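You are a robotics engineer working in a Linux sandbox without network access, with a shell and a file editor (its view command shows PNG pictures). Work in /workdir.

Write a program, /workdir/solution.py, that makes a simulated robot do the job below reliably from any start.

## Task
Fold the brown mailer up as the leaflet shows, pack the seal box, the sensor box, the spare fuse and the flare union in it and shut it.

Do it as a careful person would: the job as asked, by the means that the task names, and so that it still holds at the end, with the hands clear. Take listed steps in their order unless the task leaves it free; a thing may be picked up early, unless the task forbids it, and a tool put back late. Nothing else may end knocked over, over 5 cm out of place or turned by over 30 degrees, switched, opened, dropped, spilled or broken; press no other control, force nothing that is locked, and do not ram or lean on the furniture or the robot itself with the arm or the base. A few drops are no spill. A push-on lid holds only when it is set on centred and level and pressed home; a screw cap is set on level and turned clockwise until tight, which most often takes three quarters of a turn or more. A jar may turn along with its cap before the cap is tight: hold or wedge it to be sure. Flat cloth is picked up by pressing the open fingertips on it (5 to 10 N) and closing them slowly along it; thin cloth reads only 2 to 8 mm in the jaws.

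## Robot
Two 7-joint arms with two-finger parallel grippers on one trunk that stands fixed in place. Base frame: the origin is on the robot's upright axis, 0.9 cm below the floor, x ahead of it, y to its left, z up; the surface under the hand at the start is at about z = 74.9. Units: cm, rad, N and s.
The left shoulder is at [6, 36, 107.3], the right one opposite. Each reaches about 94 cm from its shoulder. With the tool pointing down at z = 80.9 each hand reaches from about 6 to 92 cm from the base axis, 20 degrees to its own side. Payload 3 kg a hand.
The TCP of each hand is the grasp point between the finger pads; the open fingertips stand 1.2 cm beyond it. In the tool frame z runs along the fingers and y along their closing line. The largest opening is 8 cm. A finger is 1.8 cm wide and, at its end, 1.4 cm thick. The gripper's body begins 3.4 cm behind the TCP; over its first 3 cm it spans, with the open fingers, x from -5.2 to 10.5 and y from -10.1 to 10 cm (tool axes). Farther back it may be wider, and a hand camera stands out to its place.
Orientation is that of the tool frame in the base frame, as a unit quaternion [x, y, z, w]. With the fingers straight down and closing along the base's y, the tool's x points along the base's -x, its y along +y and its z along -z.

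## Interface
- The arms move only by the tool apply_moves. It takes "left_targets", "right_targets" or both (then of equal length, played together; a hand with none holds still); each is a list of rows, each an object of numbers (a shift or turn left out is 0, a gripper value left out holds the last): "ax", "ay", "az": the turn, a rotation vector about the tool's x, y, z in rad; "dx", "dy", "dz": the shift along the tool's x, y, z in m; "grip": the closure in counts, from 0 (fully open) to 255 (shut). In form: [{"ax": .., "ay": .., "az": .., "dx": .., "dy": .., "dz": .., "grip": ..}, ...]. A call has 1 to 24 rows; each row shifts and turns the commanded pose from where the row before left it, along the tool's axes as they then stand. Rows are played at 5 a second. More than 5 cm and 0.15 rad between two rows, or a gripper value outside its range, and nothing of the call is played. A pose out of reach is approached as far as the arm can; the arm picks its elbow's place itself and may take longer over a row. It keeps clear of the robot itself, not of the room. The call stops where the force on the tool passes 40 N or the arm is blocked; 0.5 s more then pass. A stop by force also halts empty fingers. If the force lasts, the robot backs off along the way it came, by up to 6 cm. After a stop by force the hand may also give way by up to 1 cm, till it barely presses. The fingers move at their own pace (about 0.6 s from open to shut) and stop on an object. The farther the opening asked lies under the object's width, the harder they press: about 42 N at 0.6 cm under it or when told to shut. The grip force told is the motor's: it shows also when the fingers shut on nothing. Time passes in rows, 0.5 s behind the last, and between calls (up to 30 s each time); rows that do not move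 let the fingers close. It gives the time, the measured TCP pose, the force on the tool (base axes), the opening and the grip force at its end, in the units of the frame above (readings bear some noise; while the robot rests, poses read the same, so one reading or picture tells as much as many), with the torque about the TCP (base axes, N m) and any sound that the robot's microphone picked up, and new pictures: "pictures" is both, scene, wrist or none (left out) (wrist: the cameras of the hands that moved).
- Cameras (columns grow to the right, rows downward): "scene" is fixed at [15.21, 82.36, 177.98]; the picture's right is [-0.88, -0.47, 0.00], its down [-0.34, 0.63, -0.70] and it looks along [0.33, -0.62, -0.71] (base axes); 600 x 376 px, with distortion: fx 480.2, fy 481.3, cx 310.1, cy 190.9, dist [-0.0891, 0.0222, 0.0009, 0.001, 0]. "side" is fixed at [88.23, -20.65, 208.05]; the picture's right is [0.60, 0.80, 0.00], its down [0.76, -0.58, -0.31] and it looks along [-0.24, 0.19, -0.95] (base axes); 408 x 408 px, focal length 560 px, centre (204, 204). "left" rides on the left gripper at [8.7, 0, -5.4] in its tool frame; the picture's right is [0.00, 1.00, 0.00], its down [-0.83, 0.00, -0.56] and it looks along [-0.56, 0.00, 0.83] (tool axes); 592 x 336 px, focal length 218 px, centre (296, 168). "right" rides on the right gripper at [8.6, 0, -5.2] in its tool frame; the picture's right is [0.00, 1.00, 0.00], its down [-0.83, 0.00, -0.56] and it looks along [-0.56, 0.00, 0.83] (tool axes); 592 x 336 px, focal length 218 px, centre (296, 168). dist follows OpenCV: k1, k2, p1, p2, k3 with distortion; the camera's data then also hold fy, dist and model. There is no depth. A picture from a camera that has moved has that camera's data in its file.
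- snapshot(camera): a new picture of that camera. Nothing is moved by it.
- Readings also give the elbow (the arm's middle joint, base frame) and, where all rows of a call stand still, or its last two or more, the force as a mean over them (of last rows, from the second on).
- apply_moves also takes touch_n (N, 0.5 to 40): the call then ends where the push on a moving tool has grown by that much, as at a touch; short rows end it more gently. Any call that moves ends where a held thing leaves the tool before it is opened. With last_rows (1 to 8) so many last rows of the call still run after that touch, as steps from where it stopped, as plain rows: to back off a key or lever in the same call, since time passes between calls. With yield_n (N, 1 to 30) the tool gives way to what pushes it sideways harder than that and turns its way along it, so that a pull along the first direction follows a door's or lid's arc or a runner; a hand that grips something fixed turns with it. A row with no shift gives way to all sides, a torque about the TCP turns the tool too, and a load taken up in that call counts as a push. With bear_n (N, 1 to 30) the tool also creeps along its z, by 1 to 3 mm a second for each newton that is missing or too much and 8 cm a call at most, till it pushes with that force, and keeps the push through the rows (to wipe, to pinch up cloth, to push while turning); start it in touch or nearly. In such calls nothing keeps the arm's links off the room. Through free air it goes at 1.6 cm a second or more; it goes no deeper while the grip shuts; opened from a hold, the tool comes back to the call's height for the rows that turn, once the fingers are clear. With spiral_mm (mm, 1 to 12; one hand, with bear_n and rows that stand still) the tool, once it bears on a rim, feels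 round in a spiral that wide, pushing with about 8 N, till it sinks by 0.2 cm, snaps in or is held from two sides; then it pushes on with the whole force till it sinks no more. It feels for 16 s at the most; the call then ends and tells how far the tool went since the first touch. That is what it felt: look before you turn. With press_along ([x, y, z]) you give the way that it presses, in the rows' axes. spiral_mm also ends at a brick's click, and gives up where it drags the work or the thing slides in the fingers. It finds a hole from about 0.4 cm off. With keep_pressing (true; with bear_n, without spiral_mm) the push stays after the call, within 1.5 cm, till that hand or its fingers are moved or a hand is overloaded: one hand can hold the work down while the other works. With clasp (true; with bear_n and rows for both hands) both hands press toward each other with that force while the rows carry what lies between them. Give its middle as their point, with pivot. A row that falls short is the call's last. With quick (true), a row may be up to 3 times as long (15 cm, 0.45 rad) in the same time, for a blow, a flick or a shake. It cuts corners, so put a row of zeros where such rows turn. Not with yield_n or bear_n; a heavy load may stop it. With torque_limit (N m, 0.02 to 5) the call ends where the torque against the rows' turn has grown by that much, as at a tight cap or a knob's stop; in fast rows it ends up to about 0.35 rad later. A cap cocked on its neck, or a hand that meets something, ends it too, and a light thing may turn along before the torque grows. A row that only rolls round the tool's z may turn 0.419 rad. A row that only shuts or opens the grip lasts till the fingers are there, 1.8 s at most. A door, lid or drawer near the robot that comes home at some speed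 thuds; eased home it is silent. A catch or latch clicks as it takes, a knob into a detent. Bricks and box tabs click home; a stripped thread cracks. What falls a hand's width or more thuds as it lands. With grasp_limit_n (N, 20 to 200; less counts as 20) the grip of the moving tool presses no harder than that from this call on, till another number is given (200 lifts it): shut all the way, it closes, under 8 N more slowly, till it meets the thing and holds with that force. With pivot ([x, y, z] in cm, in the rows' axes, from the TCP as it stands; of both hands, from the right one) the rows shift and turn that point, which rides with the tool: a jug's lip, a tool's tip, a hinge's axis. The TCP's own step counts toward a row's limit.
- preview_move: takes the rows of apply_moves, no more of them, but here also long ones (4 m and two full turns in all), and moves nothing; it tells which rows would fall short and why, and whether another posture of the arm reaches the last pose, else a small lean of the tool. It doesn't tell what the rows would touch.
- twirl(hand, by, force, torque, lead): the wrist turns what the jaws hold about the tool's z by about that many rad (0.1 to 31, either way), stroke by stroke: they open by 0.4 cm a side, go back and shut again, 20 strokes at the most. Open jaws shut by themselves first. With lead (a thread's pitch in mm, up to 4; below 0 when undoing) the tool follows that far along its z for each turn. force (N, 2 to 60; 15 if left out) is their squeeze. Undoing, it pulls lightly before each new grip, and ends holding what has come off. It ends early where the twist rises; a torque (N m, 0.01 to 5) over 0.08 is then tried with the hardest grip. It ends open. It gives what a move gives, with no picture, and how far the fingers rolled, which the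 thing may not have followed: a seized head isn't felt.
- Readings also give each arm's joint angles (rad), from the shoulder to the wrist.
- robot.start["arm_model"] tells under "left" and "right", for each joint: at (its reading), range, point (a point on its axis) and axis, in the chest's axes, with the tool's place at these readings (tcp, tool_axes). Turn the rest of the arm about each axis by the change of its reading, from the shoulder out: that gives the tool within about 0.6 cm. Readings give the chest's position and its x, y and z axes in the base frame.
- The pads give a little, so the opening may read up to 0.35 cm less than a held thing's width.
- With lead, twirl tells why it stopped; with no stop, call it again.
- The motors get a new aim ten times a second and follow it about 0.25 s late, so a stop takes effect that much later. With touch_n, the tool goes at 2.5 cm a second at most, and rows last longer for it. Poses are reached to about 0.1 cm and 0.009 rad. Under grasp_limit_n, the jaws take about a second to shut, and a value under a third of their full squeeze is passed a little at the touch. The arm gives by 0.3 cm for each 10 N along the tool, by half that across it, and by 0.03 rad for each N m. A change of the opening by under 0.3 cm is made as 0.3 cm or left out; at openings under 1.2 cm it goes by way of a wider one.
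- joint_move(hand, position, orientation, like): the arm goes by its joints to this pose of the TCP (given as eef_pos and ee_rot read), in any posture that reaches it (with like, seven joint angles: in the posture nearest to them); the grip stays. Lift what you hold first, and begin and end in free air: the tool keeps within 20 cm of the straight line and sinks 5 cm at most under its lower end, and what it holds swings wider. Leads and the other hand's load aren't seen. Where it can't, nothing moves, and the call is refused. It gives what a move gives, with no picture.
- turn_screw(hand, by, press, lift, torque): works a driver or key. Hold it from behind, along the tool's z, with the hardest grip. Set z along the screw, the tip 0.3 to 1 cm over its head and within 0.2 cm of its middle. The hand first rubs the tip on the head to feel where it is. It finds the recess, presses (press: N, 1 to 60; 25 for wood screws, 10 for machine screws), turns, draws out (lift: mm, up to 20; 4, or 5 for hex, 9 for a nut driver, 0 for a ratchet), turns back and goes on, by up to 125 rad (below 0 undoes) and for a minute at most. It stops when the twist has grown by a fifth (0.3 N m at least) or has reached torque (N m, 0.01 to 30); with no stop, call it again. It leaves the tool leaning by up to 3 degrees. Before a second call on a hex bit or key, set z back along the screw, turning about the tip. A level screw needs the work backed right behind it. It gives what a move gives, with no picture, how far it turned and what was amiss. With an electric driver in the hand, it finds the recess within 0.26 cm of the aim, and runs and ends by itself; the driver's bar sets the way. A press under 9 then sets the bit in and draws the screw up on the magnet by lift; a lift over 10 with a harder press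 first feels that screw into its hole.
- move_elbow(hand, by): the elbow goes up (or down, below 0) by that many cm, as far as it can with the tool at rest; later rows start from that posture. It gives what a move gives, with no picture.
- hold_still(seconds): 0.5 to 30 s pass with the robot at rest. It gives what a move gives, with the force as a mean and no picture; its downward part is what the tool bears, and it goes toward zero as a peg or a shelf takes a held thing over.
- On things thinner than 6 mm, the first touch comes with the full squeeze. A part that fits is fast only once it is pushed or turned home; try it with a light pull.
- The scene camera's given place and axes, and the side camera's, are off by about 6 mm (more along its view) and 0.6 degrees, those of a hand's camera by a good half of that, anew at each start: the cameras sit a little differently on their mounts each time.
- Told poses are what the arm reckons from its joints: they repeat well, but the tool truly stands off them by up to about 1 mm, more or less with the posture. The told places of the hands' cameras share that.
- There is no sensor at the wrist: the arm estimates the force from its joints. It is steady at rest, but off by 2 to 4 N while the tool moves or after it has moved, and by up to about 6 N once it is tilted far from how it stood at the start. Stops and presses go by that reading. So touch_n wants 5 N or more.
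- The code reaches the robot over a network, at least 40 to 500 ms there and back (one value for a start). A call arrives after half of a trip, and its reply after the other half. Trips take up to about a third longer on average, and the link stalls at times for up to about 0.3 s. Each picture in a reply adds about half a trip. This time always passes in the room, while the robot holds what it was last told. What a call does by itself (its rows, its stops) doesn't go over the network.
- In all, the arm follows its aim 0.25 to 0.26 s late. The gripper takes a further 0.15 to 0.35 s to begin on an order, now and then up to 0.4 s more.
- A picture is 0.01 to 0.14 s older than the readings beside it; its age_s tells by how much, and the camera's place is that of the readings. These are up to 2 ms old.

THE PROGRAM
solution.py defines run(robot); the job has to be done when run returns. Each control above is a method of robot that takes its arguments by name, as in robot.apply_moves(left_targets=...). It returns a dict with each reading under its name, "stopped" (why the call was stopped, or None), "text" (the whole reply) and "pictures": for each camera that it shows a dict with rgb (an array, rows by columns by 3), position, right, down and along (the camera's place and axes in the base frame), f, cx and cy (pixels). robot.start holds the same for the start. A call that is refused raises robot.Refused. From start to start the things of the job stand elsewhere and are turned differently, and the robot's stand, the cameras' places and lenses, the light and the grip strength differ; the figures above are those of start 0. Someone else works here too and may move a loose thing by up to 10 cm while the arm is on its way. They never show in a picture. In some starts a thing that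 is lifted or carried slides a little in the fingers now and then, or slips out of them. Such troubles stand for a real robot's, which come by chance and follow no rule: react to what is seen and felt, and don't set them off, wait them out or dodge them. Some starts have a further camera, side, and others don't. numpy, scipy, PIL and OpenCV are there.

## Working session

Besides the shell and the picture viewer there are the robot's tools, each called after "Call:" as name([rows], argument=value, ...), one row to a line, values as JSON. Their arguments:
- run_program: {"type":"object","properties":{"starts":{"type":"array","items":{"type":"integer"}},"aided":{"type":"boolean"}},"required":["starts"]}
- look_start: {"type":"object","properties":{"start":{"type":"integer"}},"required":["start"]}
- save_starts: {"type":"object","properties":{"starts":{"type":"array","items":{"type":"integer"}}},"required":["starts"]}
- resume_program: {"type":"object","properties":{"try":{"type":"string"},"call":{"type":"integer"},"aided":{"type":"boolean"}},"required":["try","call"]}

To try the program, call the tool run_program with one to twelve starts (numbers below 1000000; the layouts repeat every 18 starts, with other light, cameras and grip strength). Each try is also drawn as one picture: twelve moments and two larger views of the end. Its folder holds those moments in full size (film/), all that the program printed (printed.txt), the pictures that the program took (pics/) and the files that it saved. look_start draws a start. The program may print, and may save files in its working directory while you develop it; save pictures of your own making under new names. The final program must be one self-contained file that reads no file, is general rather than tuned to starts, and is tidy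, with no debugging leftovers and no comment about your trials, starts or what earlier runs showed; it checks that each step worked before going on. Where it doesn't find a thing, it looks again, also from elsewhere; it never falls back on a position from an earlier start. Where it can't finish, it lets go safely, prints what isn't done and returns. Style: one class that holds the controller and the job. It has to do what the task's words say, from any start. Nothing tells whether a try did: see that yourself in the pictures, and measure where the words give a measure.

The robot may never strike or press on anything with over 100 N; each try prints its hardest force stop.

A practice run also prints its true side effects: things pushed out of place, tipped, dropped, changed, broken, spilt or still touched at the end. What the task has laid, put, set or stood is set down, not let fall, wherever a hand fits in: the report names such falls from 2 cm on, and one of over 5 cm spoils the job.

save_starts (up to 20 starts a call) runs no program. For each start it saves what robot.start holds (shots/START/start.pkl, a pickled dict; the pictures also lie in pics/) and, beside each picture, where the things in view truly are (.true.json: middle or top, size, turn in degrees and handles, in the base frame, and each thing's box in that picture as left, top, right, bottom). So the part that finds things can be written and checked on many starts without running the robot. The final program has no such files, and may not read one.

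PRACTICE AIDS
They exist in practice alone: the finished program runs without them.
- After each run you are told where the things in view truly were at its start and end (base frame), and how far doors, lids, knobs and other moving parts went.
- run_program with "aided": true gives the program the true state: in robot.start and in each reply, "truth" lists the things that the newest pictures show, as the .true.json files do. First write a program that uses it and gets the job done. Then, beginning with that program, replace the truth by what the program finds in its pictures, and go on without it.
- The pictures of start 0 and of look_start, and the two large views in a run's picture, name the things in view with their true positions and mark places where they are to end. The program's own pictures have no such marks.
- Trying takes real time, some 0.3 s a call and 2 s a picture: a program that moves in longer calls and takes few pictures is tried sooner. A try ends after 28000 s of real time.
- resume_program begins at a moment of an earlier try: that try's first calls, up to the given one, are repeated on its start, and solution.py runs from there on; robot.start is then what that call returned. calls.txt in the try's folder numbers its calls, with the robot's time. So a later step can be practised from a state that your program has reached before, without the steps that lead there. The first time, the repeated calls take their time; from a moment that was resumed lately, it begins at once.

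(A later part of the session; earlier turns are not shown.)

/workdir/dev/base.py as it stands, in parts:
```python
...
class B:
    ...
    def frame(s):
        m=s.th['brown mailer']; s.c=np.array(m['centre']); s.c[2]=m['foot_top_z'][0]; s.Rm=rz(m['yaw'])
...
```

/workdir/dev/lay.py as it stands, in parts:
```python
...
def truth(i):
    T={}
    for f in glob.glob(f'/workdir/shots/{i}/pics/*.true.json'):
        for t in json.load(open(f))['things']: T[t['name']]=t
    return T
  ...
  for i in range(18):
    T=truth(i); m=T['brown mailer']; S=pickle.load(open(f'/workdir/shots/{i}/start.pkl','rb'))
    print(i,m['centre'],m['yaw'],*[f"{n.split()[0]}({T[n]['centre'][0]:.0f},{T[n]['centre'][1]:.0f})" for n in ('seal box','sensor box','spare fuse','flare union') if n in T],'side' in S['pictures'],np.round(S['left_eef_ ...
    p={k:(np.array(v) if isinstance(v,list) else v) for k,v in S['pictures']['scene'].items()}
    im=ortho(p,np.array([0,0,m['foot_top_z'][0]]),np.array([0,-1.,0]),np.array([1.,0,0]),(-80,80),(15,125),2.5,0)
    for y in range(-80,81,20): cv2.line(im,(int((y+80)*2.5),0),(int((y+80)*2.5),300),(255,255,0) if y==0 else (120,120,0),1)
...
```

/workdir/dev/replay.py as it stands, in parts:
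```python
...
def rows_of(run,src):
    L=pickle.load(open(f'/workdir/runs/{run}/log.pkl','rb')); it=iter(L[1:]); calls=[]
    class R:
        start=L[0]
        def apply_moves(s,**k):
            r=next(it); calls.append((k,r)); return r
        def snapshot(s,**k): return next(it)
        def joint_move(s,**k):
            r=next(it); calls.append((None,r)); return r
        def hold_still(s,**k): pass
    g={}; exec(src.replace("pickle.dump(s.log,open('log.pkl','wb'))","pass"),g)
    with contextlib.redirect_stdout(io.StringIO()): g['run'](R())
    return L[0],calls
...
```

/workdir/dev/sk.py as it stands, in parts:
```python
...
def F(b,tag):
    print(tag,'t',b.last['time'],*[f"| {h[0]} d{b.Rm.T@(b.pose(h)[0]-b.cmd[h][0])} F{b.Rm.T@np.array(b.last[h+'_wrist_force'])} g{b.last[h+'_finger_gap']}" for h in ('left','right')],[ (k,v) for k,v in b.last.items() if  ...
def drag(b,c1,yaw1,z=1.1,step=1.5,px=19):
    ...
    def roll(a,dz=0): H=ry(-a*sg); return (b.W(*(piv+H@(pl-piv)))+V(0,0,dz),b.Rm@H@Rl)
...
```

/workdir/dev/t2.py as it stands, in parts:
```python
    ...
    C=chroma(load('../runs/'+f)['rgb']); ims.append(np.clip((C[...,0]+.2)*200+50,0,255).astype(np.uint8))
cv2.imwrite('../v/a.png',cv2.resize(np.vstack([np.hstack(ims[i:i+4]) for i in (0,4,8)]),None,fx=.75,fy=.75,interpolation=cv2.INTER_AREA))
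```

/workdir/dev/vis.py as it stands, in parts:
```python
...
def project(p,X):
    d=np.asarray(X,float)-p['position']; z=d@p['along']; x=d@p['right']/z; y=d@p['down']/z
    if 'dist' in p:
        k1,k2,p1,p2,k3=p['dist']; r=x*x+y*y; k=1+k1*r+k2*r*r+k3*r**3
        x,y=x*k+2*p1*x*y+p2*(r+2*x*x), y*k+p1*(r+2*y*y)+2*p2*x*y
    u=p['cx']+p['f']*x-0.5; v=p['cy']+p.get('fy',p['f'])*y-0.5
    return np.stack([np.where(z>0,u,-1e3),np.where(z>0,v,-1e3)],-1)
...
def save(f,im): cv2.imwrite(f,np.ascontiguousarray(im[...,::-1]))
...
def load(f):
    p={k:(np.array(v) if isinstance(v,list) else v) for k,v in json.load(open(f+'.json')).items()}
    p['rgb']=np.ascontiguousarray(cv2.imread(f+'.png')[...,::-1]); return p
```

View /workdir/v/a.png

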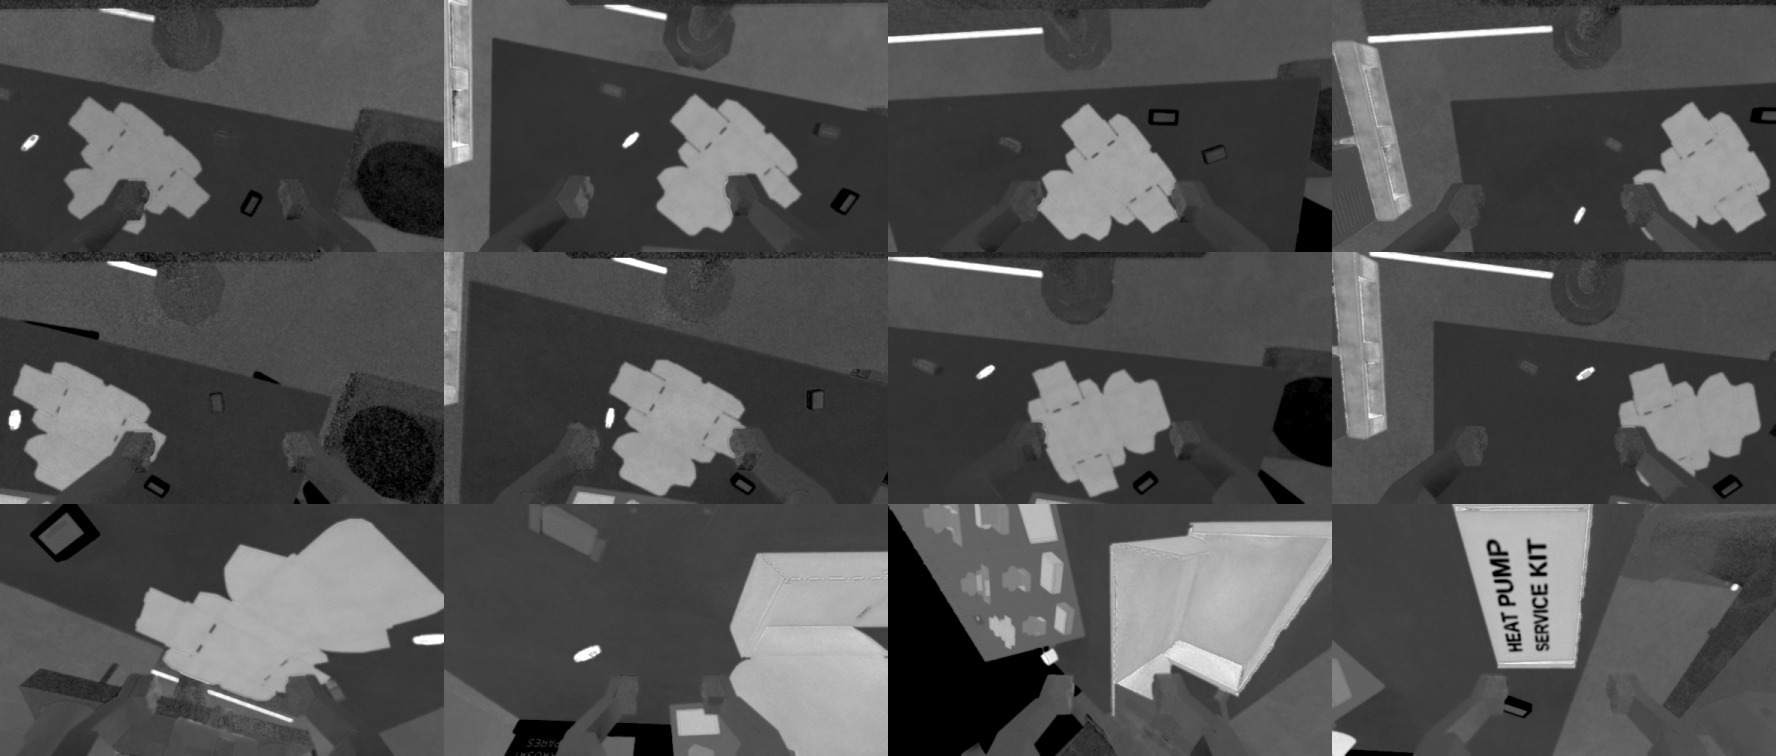

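```bash
mkdir -p /workdir/src; cd /workdir/src
cat > a_head.py <<'E'
"""Fold a roll-end mailer, pack four spare parts in it and shut it.

Lengths are in cm and angles in degrees.  The mailer frame has its origin on the table under the
middle of the base panel, x to the right, y toward the lid and z up.  A waypoint is a tuple
(TCP position, tool axes, finger gap) in the base frame, in which None means "as before".
"""
import itertools

import cv2
import numpy as np
from scipy.optimize import least_squares
from scipy.spatial.transform import Rotation

HANDS = ('left', 'right')
SIDE = {'left': -1, 'right': 1}
OTHER = {'left': 'right', 'right': 'left'}


def vec(*values):
    return np.array(values, float)


def rot(rotvec):
    return cv2.Rodrigues(np.asarray(rotvec, float))[0]


def rx(angle):
    return rot([np.radians(angle), 0, 0])


def ry(angle):
    return rot([0, np.radians(angle), 0])


def rz(angle):
    return rot([0, 0, np.radians(angle)])


def down(heading):
    """Tool axes with the fingers straight down and the camera's side toward the heading."""
    return rz(heading) @ np.diag([1.0, -1.0, -1.0])


def cos_sin(angle):
    return np.cos(np.radians(angle)), np.sin(np.radians(angle))


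def wrap(angle, period=360):
    return (angle + period / 2) % period - period / 2


def turn_between(axes, goal):
    return Rotation.from_matrix(axes.T @ goal).as_rotvec()


def cuboid(xs, ys, zs):
    return np.array(list(itertools.product(xs, ys, zs)), float)


def mailer_panels():
    """Each panel's parent, a point and the axis of its crease, and its corners in the flat."""
    def slab(outline):
        return np.array([(x, y, z) for x, y in outline for z in (-CARD / 2, CARD / 2)])

    def both_sides(half):
        return slab(half + [(-x, y) for x, y in half])

    panels = {
        'base': (None, None, None, both_sides([(9.85, -5.67), (9.85, 5.67)])),
        'front': ('base', vec(0, -WALL_Y, 0), vec(-1, 0, 0),
                  both_sides([(9.48, -5.67), (9.48, -11.5)])),
        'back': ('base', vec(0, WALL_Y, 0), vec(1, 0, 0), both_sides([(9.48, 5.67), (9.48, 11.57)])),
        'lid': ('back', vec(0, 11.57, 0), vec(1, 0, 0), both_sides([(8.7, 11.57), (8.7, 22.52)])),
        'tuck': ('lid', vec(0, 22.52, 0), vec(1, 0, 0), both_sides([(8.4, 22.52), (8.4, 27.7)]))}
    ear = [(9.48, 11.35), (12.9, 11.1), (14.9, 9.9), (14.9, 6.3), (14.5, 6.0), (9.48, 6.0)]
    wing = [(8.7, 11.85), (10.5, 12.5), (12.3, 14.3), (13.6, 16.5), (13.6, 19.9), (8.7, 21.8)]
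    for side, sign in SIDE.items():
        for name, parent, outline in (
                ('front ear', 'front', [(x, -y) for x, y in ear]),
                ('back ear', 'back', ear),
                ('wing', 'lid', wing),
                ('wall', 'base', [(9.85, -5.8), (9.85, 5.8), (15.74, -5.8), (15.74, 5.8)]),
                ('top', f'{side} wall', [(15.74, -5.5), (15.74, 5.5), (16.41, -5.5), (16.41, 5.5)]),
                ('liner', f'{side} top', [(16.41, -5.45), (16.41, 5.45), (22.1, -5.15), (22.1, 5.15)])):
            panels[f'{side} {name}'] = (parent, vec(sign * outline[0][0], 0, 0), vec(0, -sign, 0),
                                        slab(outline) * (sign, 1, 1))
    return panels


CARD = 0.3
WALL_Y = 5.67
PANELS = mailer_panels()
PANEL_ENDS = np.cumsum([0] + [len(panel[3]) for panel in PANELS.values()])
BLANK_MIDDLE = vec(0, 6, 0)
CARD_CHROMA = 0.27


class MailerJob:
E
cat > d_vision.py <<'E'
    # ---------------------------------------------------------------- pictures

    def hand_solids(self, hand):
        """Convex pieces, a little oversize, that cover a hand and its forearm."""
        position, axes = self.pose(hand)
        inner = self.gap(hand) / 2 - 0.6
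        finger = np.vstack([cuboid((-1.5, 1.5), (inner, inner + 2.7), (1.9,)),
                            cuboid((-1.7, 1.7), (inner, inner + 4.2), (-2.4, -4))])
        pieces = [finger, finger * (1, -1, 1), cuboid((-5.5, 3), (-11, 11), (-3, -12)),
                  cuboid((2, 11.3), (-2.4, 2.4), (-4.2, -11)), cuboid((-7, 7), (-7, 7), (-11, -30))]
        return [position + piece @ axes.T for piece in pieces]

    def make_view(self, hand, picture):
        """A hand camera's picture as log chroma, with a mask of what the hands leave visible."""
        light = np.log(cv2.GaussianBlur(np.asarray(picture['rgb'], np.float32), (0, 0), 0.7) + 6)
        red, green, blue = cv2.split(light)
        view = dict(hand=hand, origin=vec(*picture['position']), focal=picture['f'],
                    axes=np.array([picture[key] for key in ('right', 'down', 'along')]).T,
                    centre=vec(picture['cx'], picture['cy']) - 0.5, light=light.mean(axis=2))
        hidden = self.hand_solids(hand)[:2] + self.hand_solids(OTHER[hand])
        view['clear'] = ~self.paint(view, [self.project(view, solid) for solid in hidden])
        chroma = np.dstack([red - blue, green - (red + blue) / 2])
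        if hand not in self.table_tint:
            bright = view['clear'] & (view['light'] > np.percentile(view['light'], 60))
            tints, counts = np.unique(np.round(chroma[bright] / 0.03), axis=0, return_counts=True)
            near = np.linalg.norm(chroma - 0.03 * tints[counts.argmax()], axis=2) < 0.05
            self.table_tint[hand] = np.median(chroma[bright & near], axis=0)
        view['chroma'] = chroma - self.table_tint[hand]
        view['card'] = view['chroma'][..., 0] - np.float32(CARD_CHROMA)
        view['votes'] = np.sign(view['card']) * view['clear']
        return view

    def camera(self, view, state=None):
        """The camera's place and axes, corrected by the calibration of its mount."""
        mount = vec(*((state or self.state)[view['hand'], i] for i in range(6)))
        return view['origin'] + view['axes'] @ mount[:3], view['axes'] @ rot(np.radians(mount[3:]))

    def project(self, view, points, state=None):
        origin, axes = self.camera(view, state)
        local = (points - origin) @ axes
        return view['centre'] + view['focal'] * local[..., :2] / np.maximum(local[..., 2:], 1.0)

    def unproject(self, view, pixels, height):
        """Where the rays of these pixels pass the given height over the table."""
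        origin, axes = self.camera(view)
        rays = np.c_[(pixels - view['centre']) / view['focal'], np.ones(len(pixels))] @ axes.T
        return origin + rays * (self.state['z'] + height - origin[2]) / np.minimum(rays[:, 2:], -1e-3)

    @staticmethod
    def paint(view, solids):
        mask = np.zeros(view['light'].shape, np.uint8)
        for pixels in solids:
            cv2.fillConvexPoly(mask, cv2.convexHull(np.round(pixels * 4).astype(np.int32)), 1, shift=2)
        return mask.view(bool)

    @staticmethod
    def sample(image, pixels):
        return cv2.remap(image.astype(np.float32), pixels.astype(np.float32), None, cv2.INTER_LINEAR)

    # ---------------------------------------------------------------- tracking the mailer

    @staticmethod
    def corners(state):
        """The corners of all panels in the base frame."""
        placed = {}
        for name, (parent, point, axis, _) in PANELS.items():
            if parent is None:
                axes, origin = np.eye(3), vec(0, 0, CARD / 2)
                point, axis = vec(0, WALL_Y, 0), vec(-1, 0, 0)
            else:
                axes, origin = placed[parent]
            folded = axes @ rot(axis * np.radians(state[name]))
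            placed[name] = folded, origin + (axes - folded) @ point
        local = np.vstack([PANELS[name][3] @ axes.T + origin for name, (axes, origin) in placed.items()])
        return state['scale'] * local @ rz(state['yaw']).T + (state['x'], state['y'], state['z'])

    def silhouette(self, view, pixels):
        return self.paint(view, np.split(pixels, PANEL_ENDS[1:-1]))

    def choose(self, views, options):
        """Adopt the change of state whose silhouette covers the card in the views best."""
        def cover(option):
            corners = self.corners({**self.state, **option})
            return sum(view['votes'][self.silhouette(view, self.project(view, corners))].sum()
                       for view in views)
        self.state.update(max(options, key=cover))

    def match_outline(self, view, reach):
        """Pair points on the model's silhouette with the nearest card edge within reach pixels.

        Gives the points as weights on the corners, their outward normals, the edge pixels and
        the number of points that were tried.
        """
        corners = self.corners(self.state)
        pixels = self.project(view, corners)
        weights, normals = [], []
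        for first, last in zip(PANEL_ENDS, PANEL_ENDS[1:]):
            hull = first + cv2.convexHull(pixels[first:last].astype(np.float32), returnPoints=False)[:, 0]
            for a, b in zip(hull, np.roll(hull, -1)):
                run = pixels[b] - pixels[a]
                count = min(int(np.linalg.norm(run) / 4), 40)
                along = np.zeros((count, len(corners)))
                along[:, b] = (np.arange(count) + 0.5) / max(count, 1)
                along[:, a] = 1 - along[:, b]
                weights.append(along)
                normals += [vec(run[1], -run[0]) / max(np.linalg.norm(run), 1)] * count
        weights, normals = np.vstack(weights), np.array(normals)
        points = self.project(view, weights @ corners)
        steps = np.arange(-reach - 1, reach + 2)
        lines = points[:, None] + steps[:, None] * normals[:, None]
        beyond = self.sample(self.silhouette(view, pixels), (points + 2.5 * normals)[:, None])[:, 0]
        clear = self.sample(view['clear'], lines) > 0.99
        tried = (beyond < 0.2) & clear[:, reach - 1:reach + 4].all(axis=1)
        card = self.sample(view['card'], lines)
        falls = (card[:, :-1] > 0) & (card[:, 1:] <= 0) & clear[:, :-1] & clear[:, 1:]
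        offsets = np.where(falls, steps[:-1] - card[:, :-1] / np.minimum(np.diff(card), -1e-6), np.inf)
        offset = offsets[np.arange(len(points)), abs(offsets).argmin(axis=1)]
        found = tried & (abs(offset) <= reach)
        edges = points[found] + offset[found, None] * normals[found]
        return weights[found], normals[found], edges, tried.sum()

    def refine(self, views, spread):
        """Fit the state entries named in spread (name: prior deviation) to the card's outline.

        Gives the share of the model's outline that then lies on an edge.
        """
        names, sigma = list(spread), vec(*spread.values())
        prior, change = vec(*(self.state[name] for name in names)), np.zeros(len(names))

        def misses(trial):
            state = {**self.state, **dict(zip(names, prior + sigma * trial))}
            corners = self.corners(state)
            return np.concatenate([
                ((self.project(view, weights @ corners, state) - edges) * normals).sum(axis=1)
                + state[view['hand'], 'blur'] for view, (weights, normals, edges, _) in zip(views, matches)])

        for reach in (18, 14, 10, 7, 5, 4, 3, 3):
            matches = [self.match_outline(view, reach) for view in views]
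            miss = misses(change)
            slopes = np.array([misses(change + step) - miss for step in 0.01 * np.eye(len(names))]) / 0.01
            trust = 0.5 / (1 + (miss / (0.25 * reach)) ** 2)
            change -= np.linalg.solve(slopes * trust @ slopes.T + np.eye(len(names)),
                                      slopes * trust @ miss + change)
            self.state.update(zip(names, prior + sigma * change))
        return (abs(misses(change)) < 1.5).sum() / max(sum(match[3] for match in matches), 1)
E
cd ../dev; cat > vt.py <<'E'
import pickle,glob,time,sys,json
import numpy as np
from vis import load,save
from lay import truth
src=''.join(open('/workdir/src/'+f).read() for f in ('a_head.py','d_vision.py'))
exec(src)
np.set_printoptions(precision=2,suppress=True,linewidth=200)
class J(MailerJob):
    def __init__(s):
        s.table_tint={}; s.state=dict.fromkeys([*PANELS,*itertools.product(HANDS,[*range(6),'blur'])],0.0); s.state.update(x=55,y=0,z=74.3,yaw=-90,scale=1)
    def pose(s,h): return vec(*s.last[h+'_eef_pos']),Rotation.from_quat(s.last[h+'_ee_rot']).as_matrix()
    def gap(s,h): return s.last[h+'_finger_gap']
def views35(j,s):
    d=f'/workdir/runs/035_start{s}'; log=pickle.load(open(d+'/log.pkl','rb')); fs=sorted(glob.glob(d+'/pics/*_left.png')+glob.glob(d+'/pics/*_right.png')); out=[]
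    P=[load(f[:-4]) for f in fs]
    for f,p in zip(fs,P):
        h='left' if 'left' in f else 'right'
        for r in log:
            if 'left_eef_pos' in r: last=r
            if h in r.get('pictures',{}) and np.allclose(r['pictures'][h]['position'],p['position'],atol=.02): break
        out.append((last,h,p))
    res=[]
    for last,h,p in out[2:]+out[:2]:
        j.last=last; v=j.make_view(h,p); v['rgb']=p['rgb']; res.append(v)
    return res
def draw(j,v):
    im=v['rgb'].copy(); im[~v['clear']]//=2
    px=j.project(v,j.corners(j.state))
    for q in np.split(px,PANEL_ENDS[1:-1]): cv2.polylines(im,[cv2.convexHull(np.round(q*8).astype(np.int32))],True,(0,255,255),1,cv2.LINE_AA,3)
    return im
def true_pose(s):
    T=truth(s); m=T['brown mailer']; A=[];Bq=[]
    R=rz(m['yaw']); c=vec(*m['centre'])
    ax=[t['axis'] for n,t in T.items() if 'axis' in t]
    pl={n:R.T@(vec(*t['pivot'])-c) for n,t in T.items() if 'pivot' in t}
    num=den=0
    for n in pl:
        if 'right' in n and n.replace('right','left') in pl:
            d=pl[n]-pl[n.replace('right','left')]; num+=d[0]*d[1]; den+=d[0]**2
    return vec(c[0],c[1],np.mean([m['foot_top_z'][0],m['centre'][2]-.15]),m['yaw']+np.degrees(num/max(den,1)))
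def grid(ims,cols,k=1):
    ims=ims+[ims[0]*0]*(-len(ims)%cols); im=np.vstack([np.hstack(ims[i:i+cols]) for i in range(0,len(ims),cols)]); save('/workdir/v/a.png',cv2.resize(im,None,fx=k,fy=k,interpolation=cv2.INTER_AREA))
MOUNT={(h,i):s for h in HANDS for i,s in zip([*range(6),'blur'],(.35,.35,.6,.4,.4,.4,.4))}
STARTS=(0,1,2,4,5,6,8,9,10,13,16,17)
E
cat > t3.py <<'E'
from vt import *
acc=0;cnt=0;ST={}
for s in STARTS:
    j=J(); t0=time.time(); vs=views35(j,s); tp=true_pose(s)
    j.state.update(x=tp[0]+1,y=tp[1]-1,yaw=tp[3]+3)
    q0=j.refine(vs[:4],dict(x=3,y=3,yaw=8,z=1))
    e=lambda:vec(*(j.state[k] for k in ('x','y','z','yaw')))-tp
    e0=e()
    q=j.refine(vs[:6],{**dict(x=3,y=3,yaw=8,z=1),**MOUNT}); e1=e()
    j.state['z']=tp[2]
    q=j.refine(vs,{**dict(x=3,y=3,yaw=8,z=.03),**MOUNT})
    print(s,e0,round(q0,2),e1,e(),round(q,2),vec(*(j.state[k] for k in MOUNT)),round(time.time()-t0,1)); ST[s]=j.state
    xs=np.arange(-24,24,1/30); ys=np.arange(29,-13,-1/30); X=np.dstack([*np.meshgrid(xs,ys),np.full((len(ys),len(xs)),.2)])@rz(j.state['yaw']).T+[j.state[k] for k in 'xyz']
    for v in vs[4:]:
        px=j.project(v,X); w=j.sample(v['clear'],px)*(20/np.linalg.norm(X-v['origin'],axis=-1))**6
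        acc=acc+w*j.sample(v['card']>0,px); cnt=cnt+w
pickle.dump(ST,open('../v/st.pkl','wb'))
im=np.dstack([(acc/cnt*200).astype(np.uint8)]*3)
for x in range(-24,24): cv2.line(im,((x+24)*30,0),((x+24)*30,1300),(0,90,0)); cv2.putText(im,str(x),((x+24)*30,12),0,.4,(255,255,0))
for y in range(-13,29): cv2.line(im,(0,(29-y)*30),(1500,(29-y)*30),(0,90,0)); cv2.putText(im,str(y),(1410,(29-y)*30),0,.4,(255,255,0))
for p in PANELS.values(): cv2.polylines(im,[cv2.convexHull(np.round((p[3][:,:2]*(1,-1)+(24,29))*30).astype(np.int32))],True,(255,0,0))
save('../v/a.png',im[:,620:]); np.save('../v/mean.npy',acc/cnt)
E
python t3.py
```

```text
0 [ 0.45 -0.75 -0.78 -0.14] 0.5 [-0.   -0.04 -0.07  0.11] [-0.01 -0.05 -0.    0.16] 0.83 [-0.09 -0.21  0.35 -0.2   0.21  0.04 -0.4   0.48 -0.31 -1.22  0.05  0.04 -0.33 -0.4 ] 1.0
1 [-0.05 -0.18 -0.35  0.07] 0.82 [-0.15  0.14 -0.24 -0.02] [ 0.03  0.04 -0.01 -0.05] 0.88 [ 0.37  0.03  0.41 -0.15 -0.42 -0.22 -0.18 -0.11 -0.22 -0.22 -0.17  0.32  0.37 -0.24] 0.8
2 [ 0.13 -0.34 -0.64 -0.02] 0.75 [-0.06  0.07 -0.07 -0.12] [ 0.03  0.11  0.01 -0.13] 0.87 [ 0.16 -0.3   0.13 -0.3  -0.04 -0.05 -0.38  0.12 -0.08 -0.75  0.    0.25  0.25 -0.35] 0.9
4 [-0.25 -0.36  0.49  0.16] 0.6 [-0.01  0.02  0.1  -0.05] [-0.09 -0.04  0.01 -0.01] 0.85 [ 0.41 -0.2   0.35 -0.07  0.03  0.25 -0.85  0.52  0.01  0.56 -0.24 -0.02  0.39 -0.48] 0.9
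5 [ 0.48 -0.13 -0.58 -0.2 ] 0.61 [-0.09  0.05 -0.04 -0.34] [-0.03  0.    0.   -0.3 ] 0.86 [ 0.21  0.34  0.06  0.21 -0.09  0.28 -0.43 -0.03 -0.81 -1.02 -0.09 -0.06  0.34 -0.31] 0.9
6 [0.18 0.15 0.58 0.27] 0.82 [0.04 0.01 0.25 0.32] [-0.03 -0.09  0.    0.18] 0.88 [-0.03 -0.08  0.18  0.24 -0.06  0.14 -0.36  0.22 -0.45  0.8  -0.1  -0.15  0.16 -0.61] 0.9
8 [ 0.03 -0.17  0.24 -0.3 ] 0.62 [ 0.05  0.07 -0.02 -0.13] [0.05 0.02 0.02 0.04] 0.86 [ 0.22 -0.15  0.08  0.47 -0.11  0.   -0.24  0.   -0.09  0.36 -0.3   0.39  0.11 -0.18] 0.9
9 [-0.23 -0.03 -0.1   0.01] 0.7 [-0.04  0.07 -0.14 -0.01] [0.05 0.06 0.01 0.12] 0.87 [-0.05  0.21 -0.12 -0.3   0.22 -0.02 -0.24  0.09 -0.11  0.18 -0.2   0.1  -0.37 -0.36] 0.9
10 [ 0.05 -0.53  0.31 -0.11] 0.62 [-0.1  -0.16  0.12 -0.04] [-0.05 -0.12  0.01 -0.18] 0.86 [ 0.11 -0.29  0.43 -0.07  0.19  0.19 -0.62 -0.25 -0.09 -0.14 -0.37  0.15  0.17 -0.51] 0.9
13 [-0.1   0.18 -0.93  0.19] 0.82 [-0.12  0.07 -0.19 -0.02] [-0.03  0.1   0.    0.11] 0.81 [-0.39  0.02 -0.38 -0.18  0.04 -0.04 -0.43 -0.12 -0.03 -0.51 -0.03  0.34  0.24 -0.55] 0.8
16 [-0.05 -0.03 -0.12 -0.03] 0.75 [-0.11  0.   -0.11 -0.09] [ 0.02 -0.12 -0.   -0.14] 0.86 [ 0.03  0.25 -0.17  0.13 -0.03  0.32 -0.41 -0.54 -0.05 -0.21 -0.27  0.13  0.29 -0.75] 0.8
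17 [-0.08  0.01  0.15 -0.05] 0.79 [-0.27 -0.02 -0.2  -0.07] [-0.16 -0.    0.   -0.01] 0.82 [ 0.09 -0.03  0.43  0.05 -0.12 -0.19 -0.8  -0.01 -0.21  0.27 -0.1   0.04  0.1  -0.58] 0.8
```

View /workdir/v/a.png

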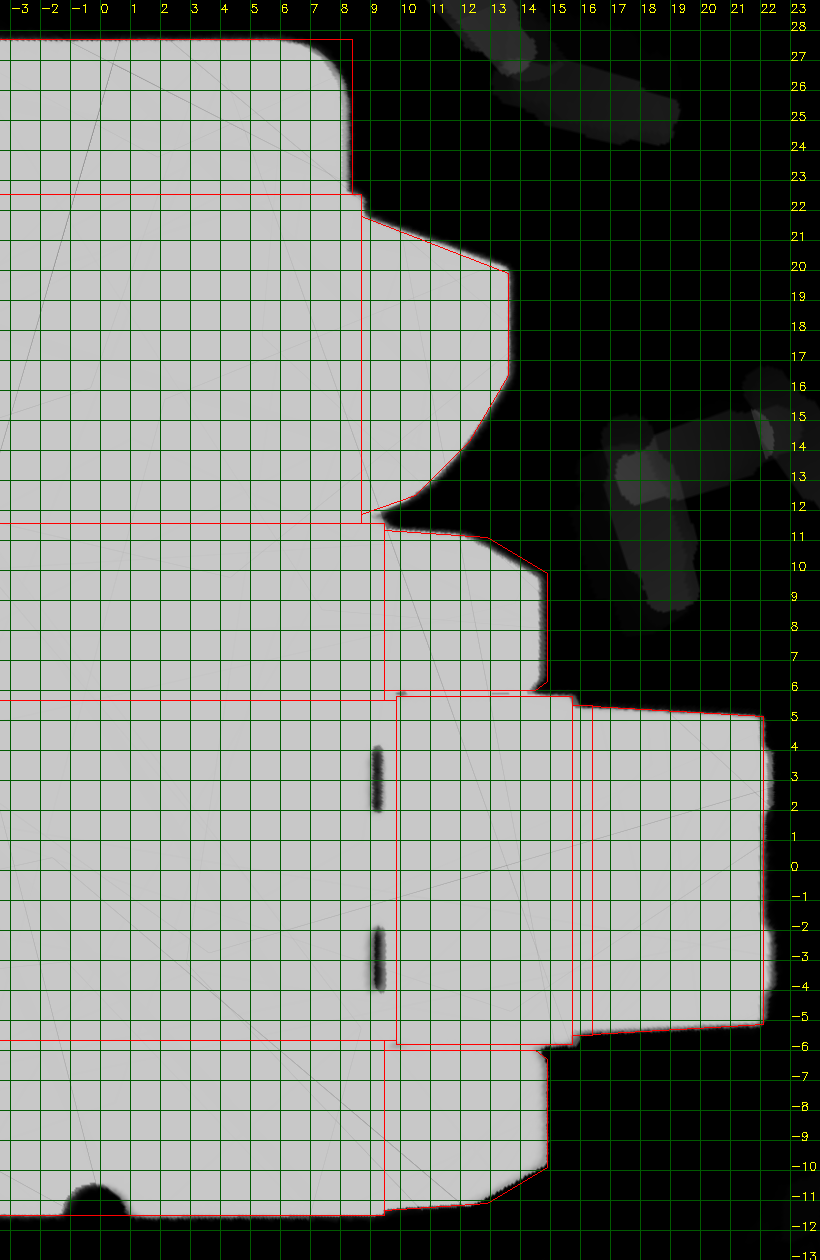

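```bash
cd /workdir/dev; python - <<'E'
import numpy as np
m=np.load('../v/mean.npy'); xs=np.arange(-24,24,1/30); ys=np.arange(29,-13,-1/30)
def hw(y):
    r=m[int(round((29-y)*30))]; k=np.where(r>.5)[0]; return round((xs[k[-1]]-xs[k[0]])/2+.017,2)
print({y:hw(y) for y in (27.6,27.4,27,26.5,26,25,24,23,22.2,21.5,21,20.5,20,19,17,16,15,14,13,12.5,12.2,11.6,11,10.5,10,9,8,7,6.5,6.2,4.7,3,0,-3,-4.7,-6.2,-6.5,-7,-9,-10,-10.5,-11,-11.45)})
def ext(x):
    o=[]
    for s in (1,-1):
        c=m[:,int(round((s*x+24)*30))]>.5; o.append(ys[np.where(c[1:]!=c[:-1])[0]]-.017)
    return np.round(np.mean(o,0),2).tolist() if len(o[0])==len(o[1]) else [np.round(a,2).tolist() for a in o]
for x in (0,3,5,6,7,10,11,12,13,15.3,16.1,17,19,21.5): print(x,ext(x))
E
```

```text
{27.6: np.float64(10.37), 27.4: np.float64(10.6), 27: np.float64(10.53), 26.5: np.float64(10.63), 26: np.float64(10.52), 25: np.float64(8.25), 24: np.float64(8.27), 23: np.float64(8.27), 22.2: np.float64(8.78), 21.5: np.float64(9.72), 21: np.float64(11.15), 20.5: np.float64(12.55), 20: np.float64(13.62), 19: np.float64(13.67), 17: np.float64(13.65), 16: np.float64(13.4), 15: np.float64(12.78), 14: np.float64(12.08), 13: np.float64(11.15), 12.5: np.float64(10.6), 12.2: np.float64(10.07), 11.6: np.float64(9.53), 11: np.float64(12.63), 10.5: np.float64(13.53), 10: np.float64(14.42), 9: np.float64(14.82), 8: np.float64(14.78), 7: np.float64(14.77), 6.5: np.float64(14.75), 6.2: np.float64(14.62), 4.7: np.float64(22.1), 3: np.float64(22.37), 0: np.float64(22.12), -3: np.float64(22.38), -4.7: np.float64(22.12), -6.2: np.float64(14.73), -6.5: np.float64(14.88), -7: np.float64(14.87), -9: np.float64(14.92), -10: np.float64(14.47), -10.5: np.float64(13.57), -11: np.float64(12.65), -11.45: np.float64(9.53)}
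0 [27.68, -10.48]
3 [27.68, -11.53]
5 [27.7, -11.53]
6 [27.68, -11.53]
7 [27.45, -11.53]
10 [21.42, 12.17, 11.38, -11.3]
11 [[21.05, 12.92, 11.28, -11.22], [26.78, 25.15, 21.05, 12.88, 11.28, -11.28]]
12 [[20.68, 13.92, 11.18, -11.12], [27.35, 25.25, 20.72, 13.92, 11.22, -11.22]]
13 [[20.32, 15.38, 10.75, -10.85], [27.62, 26.08, 20.35, 15.38, 10.85, -10.78]]
15.3 [5.83, -5.82]
16.1 [5.42, -5.43]
17 [5.4, -5.4]
19 [5.27, -5.3]
21.5 [5.15, -5.15]
```

```bash
cd /workdir/src; python - <<'E'
s=open('a_head.py').read()
s=s.replace("(9.48, -11.5)]","(9.48, -11.55)]")
s=s.replace("""vec(1, 0, 0), both_sides([(8.4, 22.52), (8.4, 27.7)]))}""","""vec(1, 0, 0),
                 both_sides([(8.3, 22.52), (8.3, 25.7), (8.0, 26.7), (7.3, 27.4), (6.3, 27.7)]))}""")
s=s.replace("[(9.48, 11.35), (12.9, 11.1), (14.9, 9.9), (14.9, 6.3), (14.5, 6.0), (9.48, 6.0)]","[(9.48, 11.4), (12.5, 11.2), (14.88, 9.8), (14.88, 6.35), (14.5, 6.0), (9.48, 6.0)]")
s=s.replace("[(8.7, 11.85), (10.5, 12.5), (12.3, 14.3), (13.6, 16.5), (13.6, 19.9), (8.7, 21.8)]","[(8.7, 11.6), (10.6, 12.45), (12.1, 14.0), (13.7, 16.45), (13.7, 20.1), (8.7, 21.9)]")
s=s.replace("(22.1, -5.15), (22.1, 5.15)]","(22.2, -5.13), (22.2, 5.13)]")
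open('a_head.py','w').write(s)
E
cd ../dev; python t3.py | cut -c1-100; cat > t4.py <<'E'
from vt import *
ST=pickle.load(open('../v/st.pkl','rb')); ims=[]
for s in STARTS:
    j=J(); j.state=ST[s]; vs=views35(j,s); T=truth(s)
    log=pickle.load(open(f'../runs/035_start{s}/log.pkl','rb'))
    for r in log:
        for t in r.get('truth') or []:
            if t['name'] in T and 'centre' in t and np.linalg.norm(vec(*t['centre'])-T[t['name']]['centre'])>.3 and 'mailer ' not in t['name']: print(s,'moved',t['name'],T[t['name']]['centre'],t['centre'],T[t['name']]['yaw'],t['yaw'],r.get('time'))
            T[t['name']]=t
    v=vs[7]; u=j.project(v,vec(*T['spare fuse']['centre'])).astype(int); sl=np.s_[u[1]-55:u[1]+55,u[0]-40:u[0]+40]
    C=v['chroma'][sl]; C=C-np.median(C,(0,1)); print(s,np.median(C[35:75,33:47],(0,1)),[T[n]['size'] for n in ('seal box','sensor box','spare fuse','flare union')])
    ims.append(np.vstack([v['rgb'][sl],np.dstack([np.clip(np.linalg.norm(C,axis=2)*1500,0,255).astype(np.uint8)]*3),vs[9]['rgb'][sl],vs[6]['rgb'][sl]]))
grid(ims,12,1.8)
E
python t4.py
```

```text
0 [ 0.4  -0.72 -0.79 -0.26] 0.51 [ 0.02 -0.02  0.07  0.06] [-0.   -0.01  0.01  0.13] 0.94 [ 0.01 -0.
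1 [-0.05 -0.2  -0.38 -0.02] 0.88 [-0.09  0.13 -0.08  0.  ] [ 0.01  0.06 -0.01 -0.03] 0.96 [ 0.41 -0.
2 [ 0.14 -0.3  -0.61  0.03] 0.81 [-0.02  0.11  0.07 -0.01] [ 0.02  0.12  0.02 -0.02] 0.96 [ 0.19 -0.
4 [-0.28 -0.34  0.42  0.19] 0.62 [ 0.04  0.05  0.19 -0.03] [-0.05 -0.03  0.02  0.01] 0.96 [ 0.5  -0.
5 [ 0.38 -0.23 -0.53 -0.18] 0.59 [-0.06  0.05  0.02 -0.25] [-0.03  0.    0.01 -0.17] 0.92 [ 0.22  0.
6 [0.2  0.21 0.54 0.3 ] 0.81 [0.06 0.04 0.33 0.35] [ 0.01 -0.08  0.01  0.25] 0.95 [ 0.06 -0.1   0.15
8 [ 0.03 -0.17  0.21 -0.33] 0.64 [ 0.09  0.07  0.11 -0.07] [0.07 0.01 0.02 0.04] 0.94 [ 0.27 -0.09  
9 [-0.27 -0.05 -0.11  0.06] 0.72 [ 0.01  0.1  -0.    0.08] [0.04 0.08 0.01 0.13] 0.96 [ 0.05  0.21 -
10 [ 0.12 -0.55  0.3  -0.15] 0.7 [-0.04 -0.18  0.19 -0.08] [-0.01 -0.16  0.02 -0.21] 0.96 [ 0.14 -0.
13 [-0.12  0.21 -0.94  0.17] 0.89 [-0.07  0.07 -0.09 -0.  ] [-0.02  0.04  0.01  0.05] 0.9 [-0.44  0.
16 [-0.01 -0.02 -0.16 -0.12] 0.78 [-0.06  0.03  0.04 -0.02] [ 0.06 -0.07  0.02 -0.08] 0.97 [ 0.09  0
17 [-0.03  0.02  0.08 -0.08] 0.87 [-0.18 -0.02 -0.14 -0.15] [-0.08 -0.07 -0.   -0.16] 0.94 [ 0.06  0
0 [ 0.14 -0.02] [[6.1, 4.1, 1.8], [6.6, 3.4, 1.9], [6.2, 2.4, 2.4], [5.7, 2.2, 1.9]]
1 [ 0.11 -0.02] [[6.1, 4.1, 1.9], [7.5, 3.9, 1.7], [6.2, 2.4, 2.4], [5.4, 2.1, 1.8]]
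2 [ 0.13 -0.01] [[5.7, 3.8, 1.8], [7.2, 3.7, 1.8], [6.2, 2.4, 2.4], [5.5, 2.2, 1.9]]
4 [0.14 0.  ] [[6.2, 4.2, 1.8], [7.0, 3.6, 1.8], [6.2, 2.4, 2.4], [5.9, 2.3, 1.8]]
5 [ 0.12 -0.02] [[5.8, 3.8, 1.7], [7.2, 3.7, 1.7], [6.2, 2.4, 2.4], [5.5, 2.2, 2.0]]
6 [ 0.15 -0.01] [[6.2, 4.1, 1.7], [7.4, 3.8, 1.8], [6.2, 2.4, 2.4], [5.6, 2.2, 1.9]]
8 [ 0.15 -0.01] [[5.6, 3.7, 1.8], [6.6, 3.4, 1.8], [6.2, 2.4, 2.4], [6.0, 2.3, 2.0]]
9 [ 0.12 -0.  ] [[6.0, 4.0, 1.9], [6.9, 3.6, 1.7], [6.2, 2.4, 2.4], [5.7, 2.2, 1.9]]
10 [ 0.14 -0.01] [[5.7, 3.8, 1.8], [7.6, 3.9, 1.7], [6.2, 2.4, 2.4], [5.8, 2.3, 2.0]]
13 [ 0.11 -0.02] [[5.9, 3.9, 1.7], [7.4, 3.8, 1.8], [6.2, 2.4, 2.4], [5.6, 2.2, 2.0]]
16 [ 0.15 -0.01] [[6.0, 4.0, 1.7], [6.6, 3.4, 1.9], [6.2, 2.4, 2.4], [5.3, 2.1, 2.0]]
17 [ 0.15 -0.01] [[5.7, 3.8, 1.9], [7.1, 3.6, 1.8], [6.2, 2.4, 2.4], [5.4, 2.1, 2.0]]
```

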